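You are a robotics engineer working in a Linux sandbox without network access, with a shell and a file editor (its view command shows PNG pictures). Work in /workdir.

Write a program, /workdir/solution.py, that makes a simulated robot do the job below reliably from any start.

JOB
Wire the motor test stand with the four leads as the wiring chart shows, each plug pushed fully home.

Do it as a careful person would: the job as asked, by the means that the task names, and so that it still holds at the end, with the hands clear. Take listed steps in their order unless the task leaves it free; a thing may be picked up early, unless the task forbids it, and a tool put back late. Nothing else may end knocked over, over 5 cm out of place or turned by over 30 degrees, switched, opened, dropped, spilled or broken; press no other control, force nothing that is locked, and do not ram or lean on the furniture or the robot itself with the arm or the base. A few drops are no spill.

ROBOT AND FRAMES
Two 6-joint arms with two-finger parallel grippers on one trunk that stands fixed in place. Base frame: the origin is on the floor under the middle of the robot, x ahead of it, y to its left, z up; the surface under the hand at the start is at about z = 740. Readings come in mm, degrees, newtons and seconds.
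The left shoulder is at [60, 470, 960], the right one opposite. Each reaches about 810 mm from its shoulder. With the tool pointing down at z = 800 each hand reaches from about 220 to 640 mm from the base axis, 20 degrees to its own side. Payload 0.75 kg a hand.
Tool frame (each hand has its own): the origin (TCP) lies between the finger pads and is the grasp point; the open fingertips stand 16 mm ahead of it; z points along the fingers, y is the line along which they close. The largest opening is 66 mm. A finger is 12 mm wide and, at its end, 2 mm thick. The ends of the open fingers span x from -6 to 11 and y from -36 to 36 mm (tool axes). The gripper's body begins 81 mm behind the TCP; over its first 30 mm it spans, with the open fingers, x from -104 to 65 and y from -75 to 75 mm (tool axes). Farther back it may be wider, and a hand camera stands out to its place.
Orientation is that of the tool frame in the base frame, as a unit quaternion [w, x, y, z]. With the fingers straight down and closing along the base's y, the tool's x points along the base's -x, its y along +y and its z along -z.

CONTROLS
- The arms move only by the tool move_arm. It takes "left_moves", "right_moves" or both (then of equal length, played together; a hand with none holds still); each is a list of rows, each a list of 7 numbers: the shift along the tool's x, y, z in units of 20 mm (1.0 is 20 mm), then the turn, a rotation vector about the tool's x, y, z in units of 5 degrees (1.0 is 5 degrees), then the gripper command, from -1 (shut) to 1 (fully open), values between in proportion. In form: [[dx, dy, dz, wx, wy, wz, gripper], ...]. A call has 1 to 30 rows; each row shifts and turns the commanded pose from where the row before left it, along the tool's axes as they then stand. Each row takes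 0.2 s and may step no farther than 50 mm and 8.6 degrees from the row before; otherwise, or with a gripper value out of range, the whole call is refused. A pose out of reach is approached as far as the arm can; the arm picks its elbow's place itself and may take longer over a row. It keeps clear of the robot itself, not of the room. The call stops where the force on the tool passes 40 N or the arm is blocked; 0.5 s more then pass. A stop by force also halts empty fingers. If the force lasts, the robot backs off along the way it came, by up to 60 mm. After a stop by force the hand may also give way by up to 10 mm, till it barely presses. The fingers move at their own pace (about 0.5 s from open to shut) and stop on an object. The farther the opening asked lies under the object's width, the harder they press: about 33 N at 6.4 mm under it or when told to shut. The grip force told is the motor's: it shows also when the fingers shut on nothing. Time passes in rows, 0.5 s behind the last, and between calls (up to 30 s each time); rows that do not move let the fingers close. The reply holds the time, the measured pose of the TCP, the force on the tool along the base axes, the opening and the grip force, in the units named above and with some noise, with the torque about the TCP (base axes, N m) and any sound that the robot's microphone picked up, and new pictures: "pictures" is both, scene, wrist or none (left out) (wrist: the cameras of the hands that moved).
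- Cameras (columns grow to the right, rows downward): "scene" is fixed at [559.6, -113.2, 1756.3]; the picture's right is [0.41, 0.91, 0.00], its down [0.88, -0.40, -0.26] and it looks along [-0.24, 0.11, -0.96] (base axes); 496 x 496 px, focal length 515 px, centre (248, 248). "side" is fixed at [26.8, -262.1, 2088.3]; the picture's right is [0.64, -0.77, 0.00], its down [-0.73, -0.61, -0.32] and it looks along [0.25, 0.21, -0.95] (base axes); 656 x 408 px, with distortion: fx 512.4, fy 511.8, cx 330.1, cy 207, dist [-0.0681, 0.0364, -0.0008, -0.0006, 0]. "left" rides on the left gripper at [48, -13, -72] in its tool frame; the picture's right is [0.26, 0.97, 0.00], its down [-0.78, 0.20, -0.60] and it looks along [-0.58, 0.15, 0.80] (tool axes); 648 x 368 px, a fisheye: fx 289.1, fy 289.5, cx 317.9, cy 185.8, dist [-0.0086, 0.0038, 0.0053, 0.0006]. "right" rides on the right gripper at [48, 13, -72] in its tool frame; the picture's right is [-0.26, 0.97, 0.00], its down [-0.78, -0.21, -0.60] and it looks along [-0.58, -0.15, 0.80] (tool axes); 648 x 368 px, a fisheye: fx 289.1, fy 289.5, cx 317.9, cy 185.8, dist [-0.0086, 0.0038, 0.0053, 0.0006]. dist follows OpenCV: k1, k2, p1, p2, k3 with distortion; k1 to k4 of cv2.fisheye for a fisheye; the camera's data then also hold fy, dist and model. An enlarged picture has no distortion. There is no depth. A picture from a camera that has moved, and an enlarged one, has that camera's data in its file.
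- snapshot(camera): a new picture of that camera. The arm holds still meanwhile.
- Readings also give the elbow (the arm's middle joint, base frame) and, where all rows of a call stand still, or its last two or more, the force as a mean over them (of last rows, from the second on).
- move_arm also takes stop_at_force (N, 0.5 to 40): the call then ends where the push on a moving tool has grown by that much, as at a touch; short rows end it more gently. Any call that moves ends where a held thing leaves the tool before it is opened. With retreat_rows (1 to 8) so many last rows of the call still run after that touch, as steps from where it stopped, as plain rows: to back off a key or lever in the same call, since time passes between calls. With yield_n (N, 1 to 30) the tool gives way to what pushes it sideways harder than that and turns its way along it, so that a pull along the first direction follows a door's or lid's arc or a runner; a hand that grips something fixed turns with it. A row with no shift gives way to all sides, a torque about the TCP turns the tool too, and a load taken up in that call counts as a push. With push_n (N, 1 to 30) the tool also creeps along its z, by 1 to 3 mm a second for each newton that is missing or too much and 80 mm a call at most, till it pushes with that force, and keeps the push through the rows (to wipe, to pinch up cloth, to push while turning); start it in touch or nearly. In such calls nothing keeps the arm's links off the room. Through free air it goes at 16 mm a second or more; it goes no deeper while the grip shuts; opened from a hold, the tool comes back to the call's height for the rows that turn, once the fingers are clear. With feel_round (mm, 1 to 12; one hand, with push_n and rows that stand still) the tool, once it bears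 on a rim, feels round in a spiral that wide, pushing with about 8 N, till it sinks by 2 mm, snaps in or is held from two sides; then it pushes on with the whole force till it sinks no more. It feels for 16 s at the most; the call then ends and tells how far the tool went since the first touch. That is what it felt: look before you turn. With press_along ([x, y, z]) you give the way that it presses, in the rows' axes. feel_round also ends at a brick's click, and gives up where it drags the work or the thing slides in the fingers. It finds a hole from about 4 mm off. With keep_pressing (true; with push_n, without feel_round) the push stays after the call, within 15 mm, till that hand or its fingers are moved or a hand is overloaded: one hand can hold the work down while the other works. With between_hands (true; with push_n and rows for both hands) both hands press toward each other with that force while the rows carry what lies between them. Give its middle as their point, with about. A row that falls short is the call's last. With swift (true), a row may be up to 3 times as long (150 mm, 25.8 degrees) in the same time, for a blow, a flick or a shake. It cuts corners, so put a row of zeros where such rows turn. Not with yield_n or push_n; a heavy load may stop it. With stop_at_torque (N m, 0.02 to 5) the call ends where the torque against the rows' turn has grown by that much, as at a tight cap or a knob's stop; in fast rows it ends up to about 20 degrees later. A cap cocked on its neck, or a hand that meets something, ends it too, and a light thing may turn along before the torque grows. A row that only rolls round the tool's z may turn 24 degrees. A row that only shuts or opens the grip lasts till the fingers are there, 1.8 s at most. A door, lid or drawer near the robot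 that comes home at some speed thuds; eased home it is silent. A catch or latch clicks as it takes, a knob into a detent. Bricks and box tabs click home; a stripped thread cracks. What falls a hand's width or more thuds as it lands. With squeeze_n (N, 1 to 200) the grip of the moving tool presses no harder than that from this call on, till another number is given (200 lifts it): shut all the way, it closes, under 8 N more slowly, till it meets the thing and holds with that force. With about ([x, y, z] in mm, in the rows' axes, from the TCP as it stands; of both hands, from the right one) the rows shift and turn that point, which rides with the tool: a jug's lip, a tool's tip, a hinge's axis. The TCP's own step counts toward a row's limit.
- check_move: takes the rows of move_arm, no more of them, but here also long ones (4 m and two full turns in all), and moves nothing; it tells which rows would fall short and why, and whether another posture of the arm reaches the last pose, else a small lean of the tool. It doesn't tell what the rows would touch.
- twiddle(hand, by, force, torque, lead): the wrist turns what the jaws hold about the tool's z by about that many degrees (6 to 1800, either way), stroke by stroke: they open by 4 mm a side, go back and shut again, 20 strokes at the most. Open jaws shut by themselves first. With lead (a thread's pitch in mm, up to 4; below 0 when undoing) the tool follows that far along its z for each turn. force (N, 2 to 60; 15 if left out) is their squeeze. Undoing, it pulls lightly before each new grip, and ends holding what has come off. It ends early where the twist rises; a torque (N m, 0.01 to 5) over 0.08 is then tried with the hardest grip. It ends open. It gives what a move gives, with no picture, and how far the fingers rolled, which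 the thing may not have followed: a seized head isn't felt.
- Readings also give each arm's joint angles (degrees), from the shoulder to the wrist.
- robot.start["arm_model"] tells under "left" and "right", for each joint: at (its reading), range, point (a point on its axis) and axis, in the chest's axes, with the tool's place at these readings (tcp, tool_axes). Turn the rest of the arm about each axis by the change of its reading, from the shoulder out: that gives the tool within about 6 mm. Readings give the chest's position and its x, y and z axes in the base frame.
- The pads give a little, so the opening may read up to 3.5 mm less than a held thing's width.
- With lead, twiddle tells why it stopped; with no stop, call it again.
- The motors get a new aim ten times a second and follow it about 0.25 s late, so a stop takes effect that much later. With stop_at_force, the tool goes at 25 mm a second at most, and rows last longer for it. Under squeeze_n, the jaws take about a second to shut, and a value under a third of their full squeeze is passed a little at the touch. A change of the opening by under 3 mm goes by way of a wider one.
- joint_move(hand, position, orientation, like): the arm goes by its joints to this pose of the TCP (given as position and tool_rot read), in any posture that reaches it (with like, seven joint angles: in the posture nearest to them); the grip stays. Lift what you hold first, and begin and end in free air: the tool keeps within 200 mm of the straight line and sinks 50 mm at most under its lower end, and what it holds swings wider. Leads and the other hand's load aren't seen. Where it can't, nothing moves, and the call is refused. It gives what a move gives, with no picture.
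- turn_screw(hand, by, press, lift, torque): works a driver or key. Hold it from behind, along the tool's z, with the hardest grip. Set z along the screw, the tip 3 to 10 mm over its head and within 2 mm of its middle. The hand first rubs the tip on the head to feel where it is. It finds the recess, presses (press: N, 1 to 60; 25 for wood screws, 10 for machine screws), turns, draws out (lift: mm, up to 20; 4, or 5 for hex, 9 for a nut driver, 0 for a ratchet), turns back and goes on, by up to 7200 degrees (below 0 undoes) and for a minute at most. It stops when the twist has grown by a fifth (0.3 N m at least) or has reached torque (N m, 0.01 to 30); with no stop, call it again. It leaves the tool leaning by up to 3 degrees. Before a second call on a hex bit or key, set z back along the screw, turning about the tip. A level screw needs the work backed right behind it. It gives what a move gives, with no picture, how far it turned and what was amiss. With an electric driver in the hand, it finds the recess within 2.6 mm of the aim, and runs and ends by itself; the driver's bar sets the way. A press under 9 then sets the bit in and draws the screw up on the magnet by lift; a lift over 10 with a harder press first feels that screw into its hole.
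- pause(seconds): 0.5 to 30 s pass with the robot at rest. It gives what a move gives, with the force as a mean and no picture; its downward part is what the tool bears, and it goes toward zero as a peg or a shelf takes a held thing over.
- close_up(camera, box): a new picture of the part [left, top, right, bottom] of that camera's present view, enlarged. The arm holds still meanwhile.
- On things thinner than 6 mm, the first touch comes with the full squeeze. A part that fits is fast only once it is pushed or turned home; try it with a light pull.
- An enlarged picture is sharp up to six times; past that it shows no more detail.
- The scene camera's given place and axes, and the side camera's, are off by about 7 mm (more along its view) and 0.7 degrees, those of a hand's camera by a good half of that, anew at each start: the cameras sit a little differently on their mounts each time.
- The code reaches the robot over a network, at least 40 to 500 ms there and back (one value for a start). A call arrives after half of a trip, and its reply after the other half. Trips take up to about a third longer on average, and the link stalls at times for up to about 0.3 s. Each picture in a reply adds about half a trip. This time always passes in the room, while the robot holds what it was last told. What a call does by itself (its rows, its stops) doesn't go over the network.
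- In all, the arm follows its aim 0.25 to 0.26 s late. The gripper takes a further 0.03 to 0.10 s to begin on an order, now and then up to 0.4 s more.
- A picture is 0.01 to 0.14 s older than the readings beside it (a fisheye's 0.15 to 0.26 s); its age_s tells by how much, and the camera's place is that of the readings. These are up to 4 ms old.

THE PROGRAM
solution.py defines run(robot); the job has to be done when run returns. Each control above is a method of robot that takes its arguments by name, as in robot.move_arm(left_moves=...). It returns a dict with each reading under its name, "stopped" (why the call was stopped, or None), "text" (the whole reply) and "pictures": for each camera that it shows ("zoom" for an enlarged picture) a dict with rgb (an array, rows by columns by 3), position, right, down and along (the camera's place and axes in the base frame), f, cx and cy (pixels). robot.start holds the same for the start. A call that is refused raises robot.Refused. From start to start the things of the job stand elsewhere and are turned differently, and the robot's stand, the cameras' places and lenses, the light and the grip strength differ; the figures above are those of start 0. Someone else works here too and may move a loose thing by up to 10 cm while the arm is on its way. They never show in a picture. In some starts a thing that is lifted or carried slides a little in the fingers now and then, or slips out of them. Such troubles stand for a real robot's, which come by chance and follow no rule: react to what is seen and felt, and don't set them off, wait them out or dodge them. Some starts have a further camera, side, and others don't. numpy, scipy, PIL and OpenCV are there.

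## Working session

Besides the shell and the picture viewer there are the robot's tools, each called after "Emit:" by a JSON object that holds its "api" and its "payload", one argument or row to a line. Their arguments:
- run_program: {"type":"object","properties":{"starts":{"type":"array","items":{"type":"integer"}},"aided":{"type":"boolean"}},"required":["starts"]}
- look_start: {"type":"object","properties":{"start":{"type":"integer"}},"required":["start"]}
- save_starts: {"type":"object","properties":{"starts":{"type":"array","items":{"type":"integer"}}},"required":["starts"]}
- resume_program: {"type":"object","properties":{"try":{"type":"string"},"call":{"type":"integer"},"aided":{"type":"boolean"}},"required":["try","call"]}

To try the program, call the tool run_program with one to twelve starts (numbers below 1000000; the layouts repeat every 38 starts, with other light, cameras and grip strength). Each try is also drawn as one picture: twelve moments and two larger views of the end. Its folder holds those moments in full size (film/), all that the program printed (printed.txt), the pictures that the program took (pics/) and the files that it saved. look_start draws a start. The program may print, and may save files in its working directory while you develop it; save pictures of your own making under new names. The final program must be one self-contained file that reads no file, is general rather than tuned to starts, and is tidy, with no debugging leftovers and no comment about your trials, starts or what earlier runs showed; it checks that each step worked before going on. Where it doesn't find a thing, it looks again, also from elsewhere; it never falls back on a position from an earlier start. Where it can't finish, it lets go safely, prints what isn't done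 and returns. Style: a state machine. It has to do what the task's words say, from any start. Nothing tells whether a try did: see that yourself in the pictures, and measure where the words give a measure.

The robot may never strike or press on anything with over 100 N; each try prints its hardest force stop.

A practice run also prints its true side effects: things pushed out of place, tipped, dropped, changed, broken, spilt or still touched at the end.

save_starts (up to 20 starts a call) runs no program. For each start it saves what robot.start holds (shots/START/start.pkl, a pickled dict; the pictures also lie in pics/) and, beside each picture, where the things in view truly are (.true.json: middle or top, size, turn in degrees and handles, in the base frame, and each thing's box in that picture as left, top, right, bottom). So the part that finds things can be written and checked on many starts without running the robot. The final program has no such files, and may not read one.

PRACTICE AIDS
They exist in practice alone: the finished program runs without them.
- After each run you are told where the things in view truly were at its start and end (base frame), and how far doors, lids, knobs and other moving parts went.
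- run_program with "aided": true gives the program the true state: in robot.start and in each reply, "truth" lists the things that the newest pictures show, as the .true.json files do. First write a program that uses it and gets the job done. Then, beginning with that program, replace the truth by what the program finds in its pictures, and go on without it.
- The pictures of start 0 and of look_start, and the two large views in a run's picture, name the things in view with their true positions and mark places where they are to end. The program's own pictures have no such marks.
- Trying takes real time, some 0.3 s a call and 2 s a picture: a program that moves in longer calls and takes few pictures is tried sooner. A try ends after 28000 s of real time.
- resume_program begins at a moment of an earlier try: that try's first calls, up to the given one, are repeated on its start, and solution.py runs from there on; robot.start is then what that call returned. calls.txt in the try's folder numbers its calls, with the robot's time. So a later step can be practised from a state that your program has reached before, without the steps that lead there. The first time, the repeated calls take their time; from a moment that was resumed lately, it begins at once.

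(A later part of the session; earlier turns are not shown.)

```bash
cd /workdir; cat parts/p1_geometry.py parts/p2_models.py parts/p3_fit.py
```

```text
"""Wires the motor test stand: four leads, eight plugs, each pushed fully home.

The arms' readings are only roughly true, so all fine work is guided by the hand cameras: edge
models of the fingers, plugs and devices are fitted to enlarged pictures. Lengths are in mm and
angles in degrees; a pose is a 4 x 4 matrix.
"""
import itertools
from dataclasses import dataclass
from functools import cached_property, partial

import cv2
import numpy as np
from scipy.optimize import least_squares, lsq_linear
from scipy.spatial import ConvexHull, KDTree
from scipy.spatial.transform import Rotation

# ---------------------------------------------------------------------------- geometry

X, Y, Z = np.eye(3)
inv = np.linalg.inv
norm = np.linalg.norm


def pose(shift=(0, 0, 0), turn=(0, 0, 0)):
    """The pose with this origin and this rotation vector."""
    result = np.eye(4)
    result[:3, :3] = cv2.Rodrigues(np.radians(np.array(turn, float)))[0]
    result[:3, 3] = shift
    return result


def turn_of(frame):
    return Rotation.from_matrix(frame[:3, :3]).as_rotvec(degrees=True)


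def heading(frame):
    """The direction of a pose's x axis, seen from above."""
    return np.degrees(np.arctan2(frame[1, 0], frame[0, 0]))


def place(frame, points):
    return np.asarray(points, float) @ frame[:3, :3].T + frame[:3, 3]


def moved(frame, shift):
    """The pose, shifted along the base's axes."""
    return pose(shift) @ frame


def unit(vectors):
    return vectors / np.maximum(norm(vectors, axis=-1, keepdims=True), 1e-9)


def wrapped(angle):
    return (angle + 180) % 360 - 180


def corners(*spans):
    return np.array(list(itertools.product(*spans)), float)


class Solid:
    """A convex body, with its faces' planes and its edges."""

    def __init__(self, points):
        self.points = np.array(points, float)
        hull = ConvexHull(self.points)
        self.planes = np.unique(hull.equations.round(5), axis=0)
        edges = [(np.intersect1d(hull.simplices[i], hull.simplices[j]), (i, j))
                 for i, others in enumerate(hull.neighbors) for j in others
                 if i < j and hull.equations[i, :3] @ hull.equations[j, :3] < 0.9995]
        self.edges = self.points[np.array([ends for ends, _ in edges])]
        self.edge_faces = hull.equations[np.array([faces for _, faces in edges]), :3]

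    def hides(self, eye, points, margin=0.0):
        """Which points lie behind the body, grown by the margin, as seen from the eye."""
        start = self.planes[:, :3] @ eye + self.planes[:, 3] - margin
        rate = (points - eye) @ self.planes[:, :3].T
        crossing = -start / np.where(np.abs(rate) < 1e-9, 1e-9, rate)
        enters = np.where(rate < 0, crossing, 0).max(axis=1)
        leaves = np.where(rate >= 0, crossing, 1).min(axis=1)
        return np.maximum(enters, 0) < np.minimum(leaves, 1)

    def seen_edges(self, eye):
        """The edges on the outline (the body lies on the side of edge x sight line), and the creases."""
        sight = self.edges[:, 0] - eye
        facing = (np.einsum("efk,ek->ef", self.edge_faces, sight) < 0).sum(axis=1)
        outline = self.edges[facing == 1].copy()
        side = np.cross(outline[:, 1] - outline[:, 0], outline[:, 0] - eye)
        wrong = np.einsum("ek,ek->e", side, self.points.mean(axis=0) - outline[:, 0]) < 0
        outline[wrong] = outline[wrong, ::-1]
        return outline, self.edges[facing == 2]


def octagon(width, height, chamfer):
    y, z = width / 2, height / 2
    quarter = [(y, z - chamfer), (y - chamfer, z)]
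    return np.array([(a * p, b * q) for a, b in corners((-1, 1), (-1, 1)) for p, q in quarter])


def outline_of(size, sides=24):
    """A circle (one number: its diameter) or a rectangle (two numbers), counterclockwise."""
    if len(size) == 2:
        return np.array([(1, 1), (-1, 1), (-1, -1), (1, -1)]) * np.array(size) / 2
    angles = np.arange(sides) * 2 * np.pi / sides
    return np.c_[np.cos(angles), np.sin(angles)] * size[0] / 2


def loft(*sections):
    """The convex body through these (x, cross-section) pairs."""
    return Solid(np.concatenate([np.c_[np.full(len(shape), x), shape] for x, shape in sections]))


def loop(points):
    """The edges of a closed polygon."""
    return np.stack([points, np.roll(points, -1, axis=0)], axis=1)

# ---------------------------------------------------------------------------- what the things look like

BRIGHT, DARK, EITHER, RIM, CREASE = range(5)
"""Kinds of edge: brighter or darker inside, of unknown contrast, and a plug's outline or crease."""

TABLE = 740.0
FINGERTIP = 16.0
FULL_OPENING = 66.0


def finger_section(side, back):
    """A finger's corners this far behind its tip: far inner, near inner, near outer, far outer."""
    far, near, inner, outer = -5 - 0.36 * back, 5 + 0.189 * back, 0.099 * back - 0.11, 0.453 * back + 1.56
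    return np.array([(x, side * y, FINGERTIP - back) for x, y in ((far, inner), (near, inner), (near, outer), (far, outer))])


FINGERS = {side: Solid(np.r_[finger_section(side, 0), finger_section(side, 70)]) for side in (-1, 1)}


def hand_points(opening):
    """Points on the outside of a hand: its fingers, their rail, the camera and the housing."""
    fingers = [(max(x, -29), side * (opening / 2 + min(abs(y), 25)), z)
               for side in (-1, 1) for back in range(0, 89, 8) for x, y, z in finger_section(side, back)[2:]]
    rail = corners((-20, 20), np.linspace(-76, 76, 9), (-72, -100))
    return np.r_[fingers, rail, corners((40, 70), (-30, 30), (-62, -100)), corners((-110, -65), (-27, 27), (-92, -135))]


def finger_edges(picture, frame, reach):
    """The outline of both fingers' ends, as the hand's camera sees it."""
    edges = []
    for side in (-1, 1):
        tip, root = (finger_section(side, back) + side * Y * picture.opening / 2 for back in (0, 35))
        path = np.array([root[0], tip[0], tip[1], tip[2], root[2]])[::-side]
        edges.append(loop(path)[:-1])
    return [(np.concatenate(edges), DARK, [])]


class PlugShape:
    """A plug. Its origin is the middle of the body's shoulder, and x points along the metal tip."""

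    BODY, BOOT = 34.0, 12.0

    def __init__(self, width, height, tip, tip_length, boot):
        self.width, self.height, self.tip_size, self.tip_length = width, height, np.array(tip, float), tip_length
        end, middle = octagon(width - 5, height - 5, 1.7), octagon(width, height, 2.5)
        self.body = loft((0, end), (-2.5, middle), (2.5 - self.BODY, middle), (-self.BODY, end))
        self.tip = loft((0, outline_of(tip)), (tip_length, outline_of(tip)))
        self.boot = loft((-self.BODY, outline_of(boot[:1])), (-self.BODY - self.BOOT, outline_of(boot[1:])))
        self.cable = loft((-self.BODY - self.BOOT, outline_of([7])), (-self.BODY - self.BOOT - 25, outline_of([12])))

    def screens(self, frame, margin):
        return [(solid, frame, margin) for solid in (self.body, self.tip, self.boot, self.cable)]

    def edges(self, picture, frame, reach, screens=()):
        eye, screens = place(inv(frame), picture.eye), [*screens, *picture.fingers(0.7)]
        outline, creases = self.body.seen_edges(eye)
        before_body = [(self.boot, frame, 0.4), (self.tip, frame, 0.2), (self.cable, frame, 0), *screens]
        groups = [(outline, RIM, before_body)]
        if reach < 17:
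            groups.append((self.tip.seen_edges(eye)[0], EITHER, [(self.body, frame, 0.3), *screens]))
            groups.append((self.boot.seen_edges(eye)[0], DARK, [(self.body, frame, -0.3), (self.cable, frame, 0), *screens]))
        if reach < 10:
            groups.append((creases, CREASE, before_body))
        return groups


PLUGS = {
    "orange": PlugShape(21, 21, [12], 11, [11, 7.5]),
    "yellow": PlugShape(16, 16, [7], 11, [9.5, 5.7]),
    "green": PlugShape(23, 14, [14, 5], 10, [10, 6.5]),
    "grey": PlugShape(21, 17, [12, 8], 10.5, [9.7, 6]),
}


class DeviceShape:
    """A device. Its origin is the middle of its face at the sockets' height, and x points inward."""

    SOCKET_HEIGHT, TOP = 36.0, 30.4

    def __init__(self, width, name_width, sockets, paint, front_labels):
        self.width, self.sockets, self.paint = width, sockets, np.array(paint)
        self.painted = corners([20.5], np.linspace(6 - width / 2, width / 2 - 6, 20), [self.TOP])
        self.boxes = [np.array([(front, -width / 2, -self.SOCKET_HEIGHT), (120, width / 2, top)]) for front, top in ((0, self.TOP), (48, 88))]
        self.solid = Solid(corners(*self.boxes[0].T))
        half = width / 2 - 4
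        self.foot = np.array([[(0, -half, -33), (0, half, -33)]])
        self.groups = [(self.on_face(PLUGS[colour].tip_size + 0.95, y, 0), DARK) for colour, y in sockets.items()]
        self.groups += [(np.concatenate([self.on_face([46, 10], y, 21.1) for y in sockets.values()]), front_labels)]
        labels = [self.on_top([10.1, 46], 11.25, y) for y in sockets.values()] + [self.on_top([15.1, name_width], 32.3, 0)]
        self.groups += [(np.concatenate(labels), BRIGHT)]
        self.groups += [(np.array([[(x, -half, z), (x, half, z)] for x, z in ((0, 27.25), (2.9, self.TOP))]), EITHER)]

    @staticmethod
    def on_face(size, y, z):
        shape = outline_of(size, 16)[::-1] + (y, z)
        return loop(np.c_[np.zeros(len(shape)), shape])

    def on_top(self, size, x, y):
        return loop(np.c_[outline_of(size) + (x, y), np.full(4, self.TOP)])

    def edges(self, picture, frame, reach, screens=()):
        screens = [*screens, *picture.fingers(1.0)]
        groups = self.groups + [(self.foot, DARK)] * (reach > 10)
        return [(edges, kind, screens) for edges, kind in groups]


DEVICES = {
    "servo drive": DeviceShape(254, 120, {"orange": -90, "yellow": -30, "green": 30, "grey": 90}, (0.32, 0.33, 0.39), BRIGHT),
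    "motor block": DeviceShape(200, 120, {"green": -60, "yellow": 0, "orange": 60}, (0.8, 0.84, 0.94), EITHER),
    "jog box": DeviceShape(90, 76, {"grey": 0}, (1.0, 0.88, 0.33), EITHER),
}

# ---------------------------------------------------------------------------- pictures

MAP_BORDER = 160


class Picture:
    """An enlarged picture from a hand camera, with the pose of the tool that took it."""

    def __init__(self, data, tool, mount, opening, white):
        self.rgb = data["rgb"].astype(np.float32)
        self.f, self.centre = data["f"], np.array([data["cx"], data["cy"]]) - 0.5
        self.tool, self.camera, self.opening, self.white = tool, tool @ mount, opening, white
        self.eye = self.camera[:3, 3]
        smooth = cv2.GaussianBlur(self.rgb, (0, 0), 1.0)
        self.slopes = [cv2.Sobel(smooth, cv2.CV_32F, *axis) / 8 for axis in ((1, 0), (0, 1))]
        self.noise = max(0.15, 1.5 * float(np.median(np.abs(self.slopes[0].mean(axis=2)))))

    def project(self, points):
        local = (points - self.eye) @ self.camera[:3, :3]
        return self.f * local[..., :2] / np.maximum(local[..., 2:], 1.0) + self.centre

    def shows(self, points, border=3):
        pixels = self.project(points)
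        ahead = (points - self.eye) @ self.camera[:3, 2] > 5
        return ahead & (pixels >= border).all(axis=-1) & (pixels < len(self.rgb) - border).all(axis=-1)

    def at_height(self, pixels, height):
        """The points at this height that these pixels show."""
        rays = np.c_[(pixels - self.centre) / self.f, np.ones(len(pixels))] @ self.camera[:3, :3].T
        return self.eye + rays * (height - self.eye[2]) / np.minimum(rays[:, 2:], -0.1)

    def scale_at(self, point):
        """Pixels to a millimetre at this point."""
        return self.f / max((point - self.eye) @ self.camera[:3, 2], 1.0)

    def fingers(self, margin):
        """The hand's own fingers, as things that hide others."""
        return [(FINGERS[side], self.tool @ pose(side * Y * self.opening / 2), margin) for side in (-1, 1)]

    def values(self, image, points):
        """What this image, of the picture's size, holds where these points show."""
        return sample(image, self.project(points)[None])[0]

    def hidden(self, points, screens):
        """Which points lie behind any of the screens: (solid, its pose, margin)."""
        result = np.zeros(len(points), bool)
        for solid, frame, margin in screens:
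            back = inv(frame)
            result |= solid.hides(place(back, self.eye), place(back, points), margin)
        return result

    @cached_property
    def masks(self):
        """How well each pixel has each lead's colour, or is black (0 to 1), judged against the table."""
        relative = (cv2.GaussianBlur(self.rgb, (0, 0), 1.3) + 4) / (self.white + 4)
        red, blue = np.log(relative[..., 0] / relative[..., 1]), np.log(relative[..., 2] / relative[..., 1])
        level = relative.max(axis=-1)
        table = (np.hypot(red, blue) < 0.06) & (level > 0.5)
        if table.mean() > 0.15:
            red, blue = red - np.median(red[table]), blue - np.median(blue[table])
        tests = {
            "orange": [(red - 0.24) / 0.08, (red + 0.25 * blue) / 0.08, (level - 0.26) / 0.06],
            "yellow": [(-blue - 0.3) / 0.1, (0.04 - 0.25 * blue - red) / 0.08, (red + 0.18) / 0.08, (level - 0.26) / 0.06],
            "green": [(-red - 0.27) / 0.1, (0.02 - blue) / 0.06, (level - 0.17) / 0.05],
            "grey": [(blue - red - 0.07) / 0.05, (blue - 0.03) / 0.04, (red + 0.28) / 0.08, (level - 0.35) / 0.08],
            "black": [(0.42 - level) / 0.1],
        }
        return {name: np.clip(0.5 + 0.5 * np.min(each, axis=0), 0, 1).astype(np.float32) for name, each in tests.items()}

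    @cached_property
    def thick_masks(self):
        """For each lead, where its colour lies as thick as a plug's body."""
        scale = self.scale_at(self.at_height(np.full((1, 2), len(self.rgb) / 2), TABLE)[0])
        disc = cv2.getStructuringElement(cv2.MORPH_ELLIPSE, (2 * int(4.8 * scale) + 1,) * 2)
        return {colour: cv2.morphologyEx((self.masks[colour] > 0.5).astype(np.uint8), cv2.MORPH_OPEN, disc) for colour in PLUGS}

    @cached_property
    def edge_maps(self):
        """At half size: how well an edge lies near each pixel, for 16 directions and 8 unsigned ones."""
        dx, dy = (slope.mean(axis=2) for slope in self.slopes)
        strength = np.maximum(np.hypot(dx, dy) - 2 * self.noise, 0)
        strength, direction = strength / (strength + 4 * self.noise), np.arctan2(dy, dx)
        maps = [strength * np.clip(6 * np.cos(direction - k * np.pi / 8) - 4.8, 0, 1).astype(np.float32) for k in range(16)]
        maps = [cv2.dilate(each, np.ones((3, 3)))[::2, ::2] for each in maps]
        maps += [np.maximum(maps[k], maps[k + 8]) for k in range(8)]
        maps = [cv2.GaussianBlur(each, (0, 0), 0.8) - cv2.blur(each, (21, 21)) for each in maps]
        return np.pad(np.array(maps), ((0, 0), (MAP_BORDER,) * 2, (MAP_BORDER,) * 2))


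def sample(image, pixels):
    pixels = pixels.astype(np.float32)
    return cv2.remap(image, pixels[..., 0], pixels[..., 1], cv2.INTER_LINEAR, borderMode=cv2.BORDER_REPLICATE)


@dataclass
class Marks:
    """Points along a model's visible edges, with each edge's inward direction in the picture."""
    points: np.ndarray
    pixels: np.ndarray
    inward: np.ndarray
    kinds: np.ndarray


def marks_of(picture, frame, groups, spacing):
    """Spreads marks over groups of edges: (edges in the model's axes, kind, screens)."""
    found = []
    for edges, kind, screens in groups:
        ends = place(frame, edges)
        span = np.diff(picture.project(ends), axis=1)[:, 0]
        counts = np.clip(np.round(norm(span, axis=1) / spacing), 0, 60).astype(int)
        counts[norm(span, axis=1) > spacing / 4] = np.maximum(counts, 1)[norm(span, axis=1) > spacing / 4]
        which = np.repeat(np.arange(len(ends)), counts)
        share = (np.arange(len(which)) - np.repeat(np.cumsum(counts) - counts, counts) + 0.5) / counts[which]
        points = ends[which, 0] + share[:, None] * (ends[which, 1] - ends[which, 0])
        along = unit(picture.project(points + 0.1 * unit(ends[which, 1] - ends[which, 0])) - picture.project(points))
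        keep = picture.shows(points) & ~picture.hidden(points, screens)
        found.append((points[keep], (along[:, ::-1] * (1, -1))[keep], np.full(keep.sum(), kind)))
    points, inward, kinds = (np.concatenate(part) for part in zip(*found))
    return Marks(points, picture.project(points), inward, kinds)


def edge_strength(picture, marks, pixels):
    """How strongly the picture shows each mark's kind of edge at these pixels (marks x places x 2)."""
    dx, dy = (sample(slope, pixels) for slope in picture.slopes)
    nx, ny = marks.inward[:, 0, None, None], marks.inward[:, 1, None, None]
    across, along = dx * nx + dy * ny, dx * ny - dy * nx
    sign = np.select([marks.kinds == BRIGHT, marks.kinds == DARK], [1, -1], 0)[:, None]
    strength = np.where(sign != 0, sign * across.mean(axis=2), np.sqrt((across ** 2).mean(axis=2)))
    return strength, np.sqrt((along ** 2).mean(axis=2))


def edges_near(picture, marks, reach, mask):
    """The edges that each mark could belong to: their offsets along its inward direction, and weights."""
    steps = np.arange(-reach - 1, reach + 2.0)
    line = marks.pixels[:, None] + steps[None, :, None] * marks.inward[:, None]
    tangent = marks.inward[:, None, ::-1] * (1, -1)
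    strength, skew = np.mean([edge_strength(picture, marks, line + k * tangent) for k in (-2.5, 0, 2.5)], axis=0)
    before, middle, after = strength[:, :-2], strength[:, 1:-1], strength[:, 2:]
    peak = (middle > before) & (middle >= after)
    offsets = steps[1:-1] + np.where(peak, 0.5 * (after - before) / np.maximum(2 * middle - before - after, 1e-6), 0)
    clear = np.maximum(middle - skew[:, 1:-1] - picture.noise, 0)
    weights = peak * clear / (clear + 4 * picture.noise)
    if mask is not None:
        inner, outer = (sample(mask, line[:, 1:-1] + k * marks.inward[:, None]) for k in (3, -3))
        weights *= np.where((marks.kinds == RIM)[:, None], np.clip(1.5 * (inner - outer) + 0.05 * inner, 0, 1), 1)
        weights *= np.where((marks.kinds == CREASE)[:, None], np.maximum(inner, outer), 1)
    return offsets, weights


@dataclass
class Fit:
    """A fitted pose, with the marks used and how far each was confirmed by an edge (0 to 1)."""
    frame: np.ndarray
    marks: Marks
    confirmed: np.ndarray
    cost: float = 0.0

    def share(self, *kinds):
        chosen = np.isin(self.marks.kinds, kinds) if kinds else np.ones(len(self.confirmed), bool)
        return float(self.confirmed[chosen].mean()) if chosen.sum() >= 6 else 0.0

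    def gain(self):
        return float((self.confirmed - 0.35).sum())


def fit_edges(picture, model, start, expected, pivot, spread, reaches, mask=None):
    """Fits a model's pose to a picture's edges, beginning at the pose start.

    model(picture, frame, reach) gives the groups of edges. The pose is held near the expected one:
    spread says how far it may be shifted along, and turned about, the axes of the pose pivot.
    """
    frame, back, stiffness = start, inv(pivot), 1 / np.array(spread, float) ** 2
    for reach in reaches:
        marks = marks_of(picture, frame, model(picture, frame, reach), 7)
        if len(marks.points) < 12:
            return Fit(frame, marks, np.zeros(len(marks.points)))
        offsets, weights = edges_near(picture, marks, reach, mask)
        nudges = [pivot @ pose(row[:3], row[3:]) @ back for row in 0.01 * np.eye(6)]
        rates = np.stack([((picture.project(place(nudge, marks.points)) - marks.pixels) * marks.inward).sum(axis=1)
                          for nudge in nudges], axis=1) / 0.01
        change = back @ frame @ inv(expected) @ pivot
        so_far, step = np.r_[change[:3, 3], turn_of(change)], np.zeros(6)
        for width in np.geomspace(reach / 2, max(reach / 6, 0.7), 8):
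            pull = weights * np.exp(-0.5 * ((offsets - (rates @ step)[:, None]) / width) ** 2)
            total = pull.sum(axis=1)
            goal, trust = (pull * offsets).sum(axis=1) / (total + 1e-9), total / (total + 0.15)
            weighted = rates.T * trust / (1 + 0.2 * width ** 2)
            step = np.linalg.solve(weighted @ rates + np.diag(stiffness), weighted @ goal - stiffness * so_far)
        frame = pivot @ pose(step[:3], step[3:]) @ back @ frame
    near = np.abs(offsets - (rates @ step)[:, None]) < 1.3
    return Fit(frame, marks, np.clip(3 * (weights * near).max(axis=1), 0, 1), float((so_far + step) ** 2 @ stiffness))


def match_outline(picture, model, frame, radius, count=3):
    """Slides, turns and scales a model's outline over a picture: the poses that match best."""
    marks = marks_of(picture, frame, model(picture, frame, 20), 12)
    if len(marks.points) < 12:
        return []
    middle, reach = marks.points.mean(axis=0), int(min(radius / 2, MAP_BORDER - 50))
    sight, found = unit(middle - picture.eye), []
    angles = np.arctan2(marks.inward[:, 1], marks.inward[:, 0]) + np.pi * (marks.kinds == DARK)
    for twist, further in itertools.product(np.arange(-7.5, 8, 2.5), (-0.1, -0.05, 0, 0.05, 0.1)):
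        change = pose(middle + further * (middle - picture.eye), twist * sight) @ pose(-middle)
        pixels = np.round(picture.project(place(change, marks.points)) / 2).astype(int) + MAP_BORDER - reach
        pixels = np.clip(pixels, 0, picture.edge_maps.shape[1] - 2 * reach - 1)
        layers = np.round((angles + np.radians(twist)) * 8 / np.pi).astype(int)
        layers = np.where(marks.kinds <= DARK, layers % 16, 16 + layers % 8)
        score = sum(picture.edge_maps[k, v:v + 2 * reach + 1, u:u + 2 * reach + 1] for k, (u, v) in zip(layers, pixels))
        peaks = np.argwhere(score >= cv2.dilate(score, np.ones((9, 9))))
        for v, u in peaks[np.argsort(-score[tuple(peaks.T)])[:count]]:
            slide = 2 * np.array([u - reach, v - reach]) / picture.scale_at(place(change, middle))
            found.append((float(score[v, u]), moved(change @ frame, picture.camera[:3, :2] @ slide)))
    best = []
    for _, candidate in sorted(found, key=lambda each: -each[0]):
        if all(norm(picture.project(candidate[:3, 3]) - picture.project(other[:3, 3])) > 10 for other in best):
            best.append(candidate)
    return best[:count]
```

```bash
cd /workdir; cat parts/p4_find.py parts/p5_arm.py
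```

```text
# ---------------------------------------------------------------------------- finding things

MIDDLE = -PlugShape.BODY / 2 * X
SOCKET_LEVEL = TABLE + DeviceShape.SOCKET_HEIGHT


def fit_device(picture, name, expected, radius, screens=()):
    """Fits a device that lies within the radius of the expected pose."""
    model, spread = partial(DEVICES[name].edges, screens=screens), [20 + radius / 5] * 3 + [4] * 3
    starts = match_outline(picture, model, expected, radius * picture.scale_at(expected[:3, 3])) if radius else []
    return max((fit_edges(picture, model, start, expected, picture.tool, spread, [16, 9, 6, 4]) for start in starts or [expected]), key=Fit.gain)


def has_paint(picture, name, frame):
    """Whether the colour on top, judged against the table's, is this device's rather than another's."""
    points = place(frame, DEVICES[name].painted)
    points = points[picture.shows(points) & ~picture.hidden(points, picture.fingers(3))]
    if len(points) < 5:
        return False
    seen = (np.median(picture.values(picture.rgb, points), axis=0) + 1) / picture.white
    return name == min(DEVICES, key=lambda each: norm(np.log(seen / DEVICES[each].paint)))


def fit_plug(picture, colour, start, spread=(20, 20, 20, 7, 7, 15)):
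    """Fits a plug that lies within a few millimetres of this pose."""
    reach = int(np.clip(4.5 * picture.scale_at(start[:3, 3]), 10, 40))
    reaches = [reach] + [each for each in (25, 16, 9, 5) if each < reach]
    return fit_edges(picture, PLUGS[colour].edges, start, start, start @ pose(MIDDLE), spread, reaches, picture.masks[colour])


def likeness(picture, colour, frame):
    """How much the picture shows a plug in this pose (up to 1): a coloured body, a black boot, a cable."""
    shape, mask, scale = PLUGS[colour], picture.masks[colour], picture.scale_at(frame[:3, 3])
    outline = shape.body.seen_edges(place(inv(frame), picture.eye))[0]
    marks = marks_of(picture, frame, [(outline, RIM, [(shape.boot, frame, 0.4), (shape.tip, frame, 0.2), *picture.fingers(3)])], 2 * scale)
    if len(marks.points) < 10:
        return 0.0
    rim = sample(mask, marks.pixels[:, None] + np.array([-3.5, -1.5, 1.5, 4])[:, None] * scale * marks.inward[:, None]).mean(axis=0)
    boot = picture.values(picture.masks["black"], place(frame, corners((-38, -41, -44), (-1, 1), [1]))).mean()
    cable = picture.values(mask, place(frame, corners((-50, -54), (-3, 0, 3), [-1]))).reshape(2, 3).max(axis=1).mean()
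    return float(rim @ (-1, -1, 1, 1) / 2 * (0.6 + 0.25 * boot + 0.15 * cable) * min(1, len(marks.points) / 36))


@dataclass(eq=False)
class Plug:
    """A plug as a picture shows it."""
    colour: str
    fit: Fit
    picture: Picture
    close: bool = False

    @cached_property
    def likeness(self):
        return likeness(self.picture, self.colour, self.fit.frame)

    def quality(self):
        return self.likeness + 0.5 * self.fit.share()

    @property
    def middle(self):
        return place(self.fit.frame, MIDDLE)

    @property
    def on_side(self):
        return self.fit.frame[2, 1] > self.fit.frame[2, 2]

    @property
    def size(self):
        """Its width and its height, as it lies."""
        return (PLUGS[self.colour].width, PLUGS[self.colour].height)[::-1 if self.on_side else 1]

    @cached_property
    def frame(self):
        """Its pose with z up; level, unless it is seen from close by to lie aslant."""
        frame = self.fit.frame @ pose(turn=-90 * self.on_side * X)
        if self.close and frame[2, 2] < np.cos(np.radians(5)):
            return frame
        return pose(self.middle, heading(frame) * Z) @ pose(-MIDDLE)


def thick_spots(picture, colour, screens):
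    """The points on the table where a patch of a lead's colour has about the size of a plug."""
    _, _, sizes, centres = cv2.connectedComponentsWithStats(picture.thick_masks[colour])
    points = picture.at_height(centres[1:], TABLE + PLUGS[colour].height / 2)
    return [point for point, area, hidden in zip(points, sizes[1:, -1], picture.hidden(points, screens))
            if not hidden and 130 < area / picture.scale_at(point) ** 2 < 2200]


def plug_at(picture, colour, point, roll=0):
    """The plug whose body shows at this point, whichever way it points."""
    rating, sight = partial(likeness, picture, colour), unit(point - picture.eye)
    starts = sorted((pose(point, yaw * Z) @ pose(-MIDDLE, roll * X) for yaw in range(0, 360, 15)), key=rating)[-3:]
    starts = [max((moved(frame @ pose(along * X), farther * sight) for along in (-6, -3, 0, 3, 6) for farther in (-30, -15, 0, 8)), key=rating)
              for frame in starts]
    return max((Plug(colour, fit_plug(picture, colour, start), picture) for start in starts), key=Plug.quality)


def plug_near(picture, plug, radius, screens):
    """This plug again, in a close picture and within the radius of where it was, or None."""
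    colour, shape = plug.colour, PLUGS[plug.colour]
    found = [Plug(colour, fit_plug(picture, colour, plug.fit.frame), picture)]
    if found[0].quality() < 1.2:
        found += [plug_at(picture, colour, point) for point in thick_spots(picture, colour, screens) if norm((point - plug.middle)[:2]) < radius]
    best = max(found, key=Plug.quality)
    if shape.width > shape.height:
        rolled = best.fit.frame @ pose(turn=(-90 if best.on_side else 90) * X)
        best = max(best, Plug(colour, fit_plug(picture, colour, rolled), picture), key=lambda each: each.fit.share() - 0.08 * each.on_side)
    best.close = True
    show(picture, best.fit, f"{colour} {best.likeness:.2f}{' on side' * best.on_side}")  # dev
    return best if best.likeness > 0.35 and best.fit.share() > 0.3 else None


def fit_held(picture, colour, held):
    """Fits the plug between the fingers, where it may have slid or tipped."""
    frame, spread = picture.tool @ held, (10, 3, 10, 4, 15, 4)
    fit = fit_plug(picture, colour, frame, spread)
    if fit.share() > 0.65:
        return fit
    starts = [frame @ pose(MIDDLE + (along, 0, up), pitch * Y) @ pose(-MIDDLE) for along in (-5, 0, 5) for up in (-4, 2) for pitch in (-20, 0, 20)]
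    return max(fit, *(fit_plug(picture, colour, start, spread) for start in starts), key=Fit.gain)
# ---------------------------------------------------------------------------- arms

DOWN = pose(turn=180 * Y)


def reading_pose(reply, side):
    w, x, y, z = reply[f"{side}_tool_rot"]
    return pose(reply[f"{side}_position"], Rotation.from_quat([x, y, z, w]).as_rotvec(degrees=True))


def camera_pose(data):
    axes = np.array([data["right"], data["down"], data["along"]]).T
    return pose(data["position"], Rotation.from_matrix(axes).as_rotvec(degrees=True))


def tool_pose(position, yaw=0.0, tilt=0.0):
    """A hand that points down, leaning its fingers by tilt toward the direction yaw."""
    return pose(position, yaw * Z) @ pose(turn=-tilt * Y) @ DOWN


def view_pose(centre, distance, yaw, tilt):
    """A hand whose camera sees this point just clear of the fingertips."""
    return tool_pose(centre, yaw, tilt) @ pose([0.22 * distance - 48, 0, 72 - distance])


def between(start, end, step, turn_step):
    """The poses along the straight way from start to end, without the first."""
    shift, turn = end[:3, 3] - start[:3, 3], turn_of(inv(start) @ end)
    count = int(max(1, np.ceil(norm(shift) / step), np.ceil(norm(turn) / turn_step)))
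    return [moved(start @ pose(turn=turn * k / count), shift * k / count) for k in range(1, count + 1)]


class Chain:
    """An arm's six joints, and the way from their angles to the tool's pose and back."""

    USED = [0, 1, 3, 4, 5, 6]

    def __init__(self, start, side):
        model, chest = start["arm_model"][side], np.array(start["chest position"])
        self.home, self.limits = np.array(model["at"])[self.USED], np.array(model["range"])[self.USED]
        self.points, self.axes = np.array(model["point"])[self.USED] + chest, unit(np.array(model["axis"])[self.USED])
        self.tool = pose(model["tcp"] + chest, Rotation.from_matrix(np.array(model["tool_axes"]).T).as_rotvec(degrees=True))
        self.shoulder, elbow, _, wrist = self.points[1:5]
        self.wrist, self.length = place(inv(self.tool), wrist), norm(elbow - self.shoulder) + norm(wrist - elbow)

    def forward(self, joints):
        """The tool's pose, and how it changes with each joint."""
        turns = Rotation.from_rotvec(self.axes * (joints - self.home)[:, None], degrees=True).as_matrix()
        frame, axes, points = np.eye(4), np.empty((6, 3)), np.empty((6, 3))
        for k, (turn, point) in enumerate(zip(turns, self.points)):
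            axes[k], points[k] = frame[:3, :3] @ self.axes[k], frame[:3, :3] @ point + frame[:3, 3]
            frame[:3, :3] = frame[:3, :3] @ turn
            frame[:3, 3] = points[k] - frame[:3, :3] @ point
        frame = frame @ self.tool
        return frame, np.r_[np.radians(np.cross(axes, frame[:3, 3] - points)).T, axes.T]

    def solve(self, target, joints):
        """The joint angles near these that give the pose, or None."""
        for _ in range(25):
            frame, rates = self.forward(joints)
            error = np.r_[target[:3, 3] - frame[:3, 3], turn_of(target @ inv(frame))]
            if np.abs(error).max() < 0.01:
                return joints
            step = np.linalg.solve(rates.T @ rates + 1e-3 * np.eye(6), rates.T @ error)
            joints = joints + step * min(1, 20 / np.abs(step).max())
        return None

    def spare_reach(self, target):
        """How much farther the wrist could go from the shoulder."""
        return self.length - norm(place(target, self.wrist) - self.shoulder)

    def bearing(self, point):
        x, y, _ = point - self.shoulder
        return np.degrees(np.arctan2(y, x))

    def posture(self, target):
        """Joint angles for this pose, with the elbow up and well within all limits, or None."""
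        if self.spare_reach(target) < 6:
            return None
        swing = self.bearing(place(target, self.wrist)) - self.bearing(self.points[4])
        twist = heading(target) - heading(self.tool) - swing
        joints = self.solve(target, self.home + np.array([swing, 0, 0, 0, 0, wrapped(twist)]) * self.axes[:, 2].round())
        if joints is None:
            return None
        joints = wrapped(joints)
        return joints if np.all(np.abs(joints - self.limits.mean(axis=1)) < np.ptp(self.limits, axis=1) / 2 - 8) else None

    def drawn_in(self, target):
        """The pose, brought toward the shoulder as far as needed to be in easy reach."""
        inward = unit((self.shoulder - place(target, self.wrist)) * (1, 1, 0))
        for _ in range(3):
            target = moved(target, inward * max(0, 10 - self.spare_reach(target)))
        return target

    def dead_band(self, joints):
        """How far friction lets each joint trail its command; it grows as the arm reaches out."""
        lever = np.degrees(abs(self.forward(joints)[1][2, 1]))
        return np.array([0.0005 * lever, 0.00135 * lever, 0.33, 0.03, 0.03, 0.1])


class Hand:
    """One arm with its gripper and camera. Its joints and poses are the readings, corrected by the offsets."""

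    def __init__(self, robot, side):
        self.robot, self.side, self.sign = robot, side, 1 if side == "left" else -1
        self.chain, self.lens = Chain(robot.start, side), robot.start["pictures"][side]
        self.mount = self.given_mount = inv(reading_pose(robot.start, side)) @ camera_pose(self.lens)
        self.offsets, self.lead, self.grip, self.white = np.zeros(6), np.zeros(6), 1.0, np.full(3, 170.0)
        self.read(robot.start)

    def read(self, reply):
        self.reply, self.opening = reply, reply[f"{self.side}_gripper_width"]
        self.force = np.array(reply[f"{self.side}_contact_force"])
        self.locate(reading_pose(reply, self.side))

    def locate(self, tool_as_read):
        angles = np.array(self.reply[f"{self.side}_joint angles"])[Chain.USED]
        solved = self.chain.solve(tool_as_read, angles)
        self.joints = (angles if solved is None else solved) + self.offsets
        self.tool = self.chain.forward(self.joints)[0]

    def send(self, commands):
        """Steps the command through these joint angles. False if the move was stopped."""
        poses = [self.chain.forward(joints - self.offsets)[0] for joints in (self.joints + self.lead, *commands)]
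        steps = [inv(start) @ end for start, end in zip(poses, poses[1:])]
        rows = [[*(step[:3, 3] / 20).tolist(), *(turn_of(step) / 5).tolist(), self.grip] for step in steps]
        for first in range(0, len(rows), 30):
            self.read(self.robot.move_arm(**{f"{self.side}_moves": rows[first:first + 30]}))
            note(self)  # dev
            if self.reply["stopped"]:
                self.lead = np.zeros(6)
                return False
        return True

    def follow(self, path):
        """Takes the arm through these joint angles, leading each joint by its dead band."""
        joints, lead, commands = self.joints, self.lead, []
        for goal in path:
            change = goal - joints
            lead = np.where(np.abs(change) > 0.03, self.chain.dead_band(goal) * np.sign(change), lead)
            rates = self.chain.forward(joints + change / 2)[1]
            count = max(norm(rates[:3], axis=0) @ np.abs(change) / 28, np.abs(change).sum() / 9, norm(rates[3:] @ change) / 5.5)
            commands += list(np.linspace(joints, goal, int(count) + 2)[1:] + lead)
            joints = goal
        self.wanted = self.chain.forward(joints)[0]  # dev
        if not self.send(commands):
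            return False
        self.lead = lead
        return True

    def move(self, *targets):
        """Goes through these poses in straight lines."""
        path, at = [self.joints], self.tool
        for target in targets:
            for waypoint in between(at, target, 22, 4):
                joints = self.chain.posture(waypoint)
                if joints is not None:
                    path.append(joints)
            at = target
        return self.follow(path[1:])

    def swing(self, target):
        """Goes by the joints to a pose in free air, or as near to it as the arm reaches."""
        joints = self.chain.posture(self.chain.drawn_in(target))
        return joints is not None and self.follow([joints])

    def creep(self, target, point):
        """A small step that brings this point of the tool (tool axes) to its place in the target pose.

        No heavy joint turns back, as that would cost its whole dead band; the tool leans a little instead.
        What the step does not achieve stays in the command, and so presses on whatever is in the way.
        """
        rates = self.chain.forward(self.joints)[1]
        rates[:3] += np.radians(np.cross(rates[3:].T, self.tool[:3, :3] @ point)).T
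        error = np.r_[place(target, point) - place(self.tool, point), turn_of(target @ inv(self.tool))]
        weights, heavy = np.array([1, 1, 1, 0.25, 0.25, 0.25]), np.arange(6) < 3
        bounds = np.where(heavy & (self.lead > 0), 0, -1.0), np.where(heavy & (self.lead < 0), 0, 1.0)
        step = lsq_linear(np.r_[rates * weights[:, None], 0.4 * np.eye(6)], np.r_[error * weights, np.zeros(6)], bounds, "bvls").x
        command = self.joints + self.lead + step
        self.wanted = target  # dev
        if not self.send([command]):
            return False
        self.lead = command - self.joints
        return True

    def relax(self):
        """Takes the command back to where the arm is, so that it presses no more."""
        self.send([self.joints])
        self.lead = np.zeros(6)

    def set_opening(self, opening):
        """Sets the opening that the fingers take during the next move."""
        self.grip = float(2 * opening / FULL_OPENING - 1)

    def open_to(self, opening):
        self.set_opening(opening)
        return self.send([self.joints + self.lead])

    def look(self, centre, radius):
        """An enlarged picture of what lies within the radius of this point."""
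        rim = place(inv(self.tool @ self.mount), centre) + np.c_[outline_of([2 * radius], 12), np.zeros(12)]
        angle = np.arctan2(norm(rim[:, :2], axis=1), rim[:, 2])
        pixels = unit(rim[:, :2]) * angle[:, None] * self.lens["f"] + (self.lens["cx"], self.lens["cy"])
        size = np.array(self.lens["rgb"].shape[1::-1])
        box = [*np.clip(pixels.min(axis=0), 0, size - 40), *np.clip(pixels.max(axis=0), 40, size)]
        data = self.robot.close_up(camera=self.side, box=[int(each) for each in box])["pictures"]["zoom"]
        self.locate(camera_pose(data) @ inv(self.given_mount))
        picture = Picture(data, self.tool, self.mount, self.opening, self.white)
        keep(self, data, picture)  # dev
        return picture

    def find_fingers(self):
        """Finds where the camera truly sits on the hand, from the outline of the open fingers."""
        picture = self.look(place(self.tool, 5 * Z), 55)
        fits = [fit_edges(picture, finger_edges, start, picture.tool, picture.camera, [5, 5, 5, 0.4, 0.4, 0.4], [16, 9, 5, 4])
                for start in match_outline(picture, finger_edges, picture.tool, 110)]
        fit = max(fits, key=Fit.share, default=None)
        show(picture, fit, "fingers")  # dev
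        if fit is None or fit.share() < 0.6:
            return False
        self.mount = inv(fit.frame) @ picture.camera
        return True
```

```bash
cd /workdir; cat parts/p6_plan.py
```

```text
# ---------------------------------------------------------------------------- planning

ROBOT_PLATE = np.array([(-300, -700, TABLE), (170, 700, 835)])
BOOT_STATION = -42


@dataclass(eq=False)
class Socket:
    device: str
    colour: str
    frame: np.ndarray
    home: bool = False
    setbacks: int = 0

    @property
    def on_device(self):
        return pose(DEVICES[self.device].sockets[self.colour] * Y)


class Stand:
    """The devices' poses and their sockets."""

    def __init__(self, devices):
        self.devices = devices
        self.sockets = [Socket(name, colour, frame @ pose(y * Y)) for name, frame in devices.items() for colour, y in DEVICES[name].sockets.items()]
        self.obstacles = [(np.eye(4), ROBOT_PLATE)] + [(inv(frame), box) for name, frame in devices.items() for box in DEVICES[name].boxes]
        self.front = min(frame[0, 3] for frame in devices.values())

    def pair(self, colour):
        """A lead's two sockets, from right to left."""
        return sorted((socket for socket in self.sockets if socket.colour == colour), key=lambda socket: socket.frame[1, 3])

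    def screens(self):
        devices = [(DEVICES[name].solid, frame, 4) for name, frame in self.devices.items()]
        return devices + [(PLUGS[socket.colour].body, socket.frame, 5) for socket in self.sockets if socket.home]

    def clearance(self, tool, opening):
        """The gap between a hand in this pose and the devices or the robot's plate."""
        points, gaps = place(tool, hand_points(opening)), []
        for back, (low, high) in self.obstacles:
            local = place(back, points)
            beyond = np.maximum(low - local, local - high)
            gaps.append((norm(np.maximum(beyond, 0), axis=1) + np.minimum(beyond.max(axis=1), 0)).min())
        return min(gaps)


class Surroundings:
    """The other leads beside a plug and on top of it, in the plug's own axes."""

    def __init__(self, plug, screens):
        picture, (self.width, height) = plug.picture, plug.size
        others = [colour for colour in PLUGS if colour != plug.colour]
        leads = np.max([picture.masks[colour] for colour in others], axis=0)
        bodies = np.max([picture.thick_masks[colour] for colour in others], axis=0)
        self.ground = corners(np.arange(-66, 10, 2), np.arange(-35, 36, 2), [4 - height / 2])
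        points = place(plug.frame, self.ground)
        seen = picture.shows(points) & ~picture.hidden(points, [*screens, *picture.fingers(2), *PLUGS[plug.colour].screens(plug.fit.frame, 1.5)[:3]])
        self.leads, self.bodies = (seen & (picture.values(mask, points) > 0.6) for mask in (leads, bodies))
        self.top = corners(np.arange(-31, -2, 2), np.arange(4 - self.width / 2, self.width / 2 - 3, 2), [height / 2])
        self.covering = picture.values(leads, place(plug.frame, self.top)) > 0.6
        self.covered = self.covering.mean() > 0.04

    def hindrance(self, station, opening, raised):
        """How much other leads are in the way of fingers that come down at this station."""
        along, aside = self.ground[:, 0] - station, np.abs(self.ground[:, 1]) - opening / 2
        cable = 4 * (self.leads & (np.abs(along + 1) < 9) & (aside < 4)).sum()
        body = 4 * (self.bodies & (np.abs(along + 2) < 14) & (aside < 11)).sum()
        cover = (self.covering & (np.abs(self.top[:, 0] - station) < 11)).mean()
        return min(cable / 100, 1) + (0 if raised else min(cable / 5, 6)) + min(body / 15, 14) + min(100 * cover, 14)


@dataclass
class Grip:
    """A way to take a plug: to plug it in (direct), or else only to lay it down in a better place."""
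    plug: Plug
    socket: Socket
    hand: Hand
    direct: bool
    station: float
    opening: float
    depth: float
    roll: float
    tilt: float
    yaw: float
    hindrance: float
    cost: float

    def tool(self, frame, up=0.0):
        """The hand's pose at a plug in this pose, drawn back by up."""
        return frame @ pose(self.station * X, self.roll * X) @ tool_pose((up - self.depth) * Z, self.yaw, self.tilt) @ pose(-FINGERTIP * Z)

    def held(self):
        """The plug's pose in the hand, once the fingers have rolled it square."""
        return inv(self.tool(pose(turn=-self.roll * self.direct * X)))


def pose_cost(stand, hand, tool, opening, margin):
    """What it costs that a pose is near an obstacle or the end of the arm's reach, and its joint angles."""
    spare = hand.chain.spare_reach(tool)
    gap = stand.clearance(tool, opening) if spare > 8 else 0
    joints = hand.chain.posture(tool) if gap > 2 else None
    if joints is None:
        return np.inf, None
    return 0.6 * max(0, margin - gap) + 0.1 * max(0, 30 - spare), joints


def grip_cost(stand, grip, frame):
    """What it costs to take a plug in this pose with this grip and, if it is direct, to plug it in."""
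    cost, joints = pose_cost(stand, grip.hand, grip.tool(frame), grip.opening, 12)
    if joints is None or grip.hand.chain.posture(grip.tool(frame, 45)) is None:
        return np.inf
    if not grip.direct:
        return cost
    more, later = pose_cost(stand, grip.hand, grip.socket.frame @ inv(grip.held()), grip.plug.size[0], 8)
    return np.inf if later is None or abs(later[5] - joints[5]) > 150 else cost + more


def fingertip_depth(size, station, opening, roll, tilt, height):
    """How far past a plug's axis the fingertips get when the lowest is this high, and how much they then grip."""
    sine, cosine = np.sin(np.radians(abs(roll))), np.cos(np.radians(roll))
    depth = (size[1] / 2 - height - (opening / 2 + 1.6) * sine) / cosine - 5 * np.sin(np.radians(abs(tilt)))
    return depth, depth - (0 if station == BOOT_STATION else size[0] / 2 * sine - (size[1] / 2 - 2.5) * cosine)


def grips_for(plug, socket, hands, around):
    """All grips worth thinking of, with what they cost before reach and clearance are looked at."""
    kinds = [(False, (-17, -26, -8, BOOT_STATION), (0, 20, -20, 35), (0, 180), (0, 10, 18, 26, 34))]
    if not plug.on_side and socket.setbacks % 3 < 2:
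        kinds.append((True, (-17, -22, -13, -26), (20, 15, 10, 27, 34), [0], (0, 7, 14, 21)))
    for direct, stations, tilts, yaws, rolls in kinds:
        for station, slack, raised in itertools.product(stations, (14, 8), (False, True)):
            opening = slack + (9 if station == BOOT_STATION else plug.size[0])
            hindrance = around.hindrance(station, opening, raised) + around.covered * (12 if direct else 3)
            base = (0 if direct else 7) + hindrance + 0.6 * raised + 0.5 * (slack < 10) + 0.1 * abs(station + 17)
            for tilt, yaw, roll in itertools.product(tilts, yaws, {side * roll for roll in rolls for side in (-1, 1)}):
                depth, bite = fingertip_depth(plug.size, station, opening, roll, tilt, 6.5 if raised else 2 if direct else 0.5)
                cost = base + 0.06 * abs(tilt - 20 * direct) + (0.15 if direct else 0.05) * abs(roll) + yaw / 180 + 0.4 * max(0, 6 - bite)
                if bite > 1.2:
                    for hand in hands:
                        yield Grip(plug, socket, hand, direct, station, opening, min(depth, 8), roll, tilt, yaw, hindrance, cost)


def best_grip(stand, hands, plug, socket):
    """The cheapest grip that works, or None."""
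    best, lowest = None, np.inf
    for grip in sorted(grips_for(plug, socket, hands, Surroundings(plug, stand.screens())), key=lambda each: each.cost):
        if grip.cost >= lowest:
            break
        grip.cost += grip_cost(stand, grip, plug.frame)
        if grip.cost < lowest:
            best, lowest = grip, grip.cost
    return best


def resting_place(stand, hands, grip, held, leads):
    """Where the hand can lay down the plug that it holds, so that it can then be taken and plugged in."""
    hand, now, socket = grip.hand, grip.hand.tool @ held, grip.socket
    other = next(each for each in stand.pair(socket.colour) if each is not socket)
    footprint = corners(np.arange(-50, 11, 6), np.arange(-24, 25, 6), [0])
    level, places = TABLE + grip.plug.size[1] / 2, []
    for x, y, turn in itertools.product(np.arange(290, stand.front - 90, 25), now[1, 3] + np.arange(-200, 201, 25), range(-90, 91, 30)):
        frame = pose([x, y, level], (heading(now) + turn) * Z)
        boots = [norm(place(each, -46 * X) - place(other.frame, -46 * X)) for each in (frame, now)]
        if abs(y) < 470 and not (other.home and boots[0] > boots[1] + 5):
            crowding = (leads.query(place(frame, footprint)[:, :2], distance_upper_bound=5)[0] < 5).mean()
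            places.append((20 * crowding + 0.012 * norm(frame[:2, 3] - now[:2, 3]) + 0.01 * abs(turn) + 0.01 * abs(heading(frame)), frame))
    reachable = []
    for _, frame in sorted(places, key=lambda each: each[0]):
        cost, joints = pose_cost(stand, hand, frame @ inv(held), grip.opening + 10, 20)
        if cost > 1 or abs(joints[5] - hand.joints[5]) > 150:
            continue
        later = (Grip(grip.plug, socket, each, True, -17, 36, 4, 0, tilt, 0, 0, 0) for each in hands for tilt in (20, 30))
        if any(grip_cost(stand, each, frame) < 2.5 for each in later):
            return frame
        reachable.append(frame)
    return min(reachable, key=lambda frame: norm(frame[:2, 3] - socket.frame[:2, 3]) + abs(heading(frame)), default=None)
```

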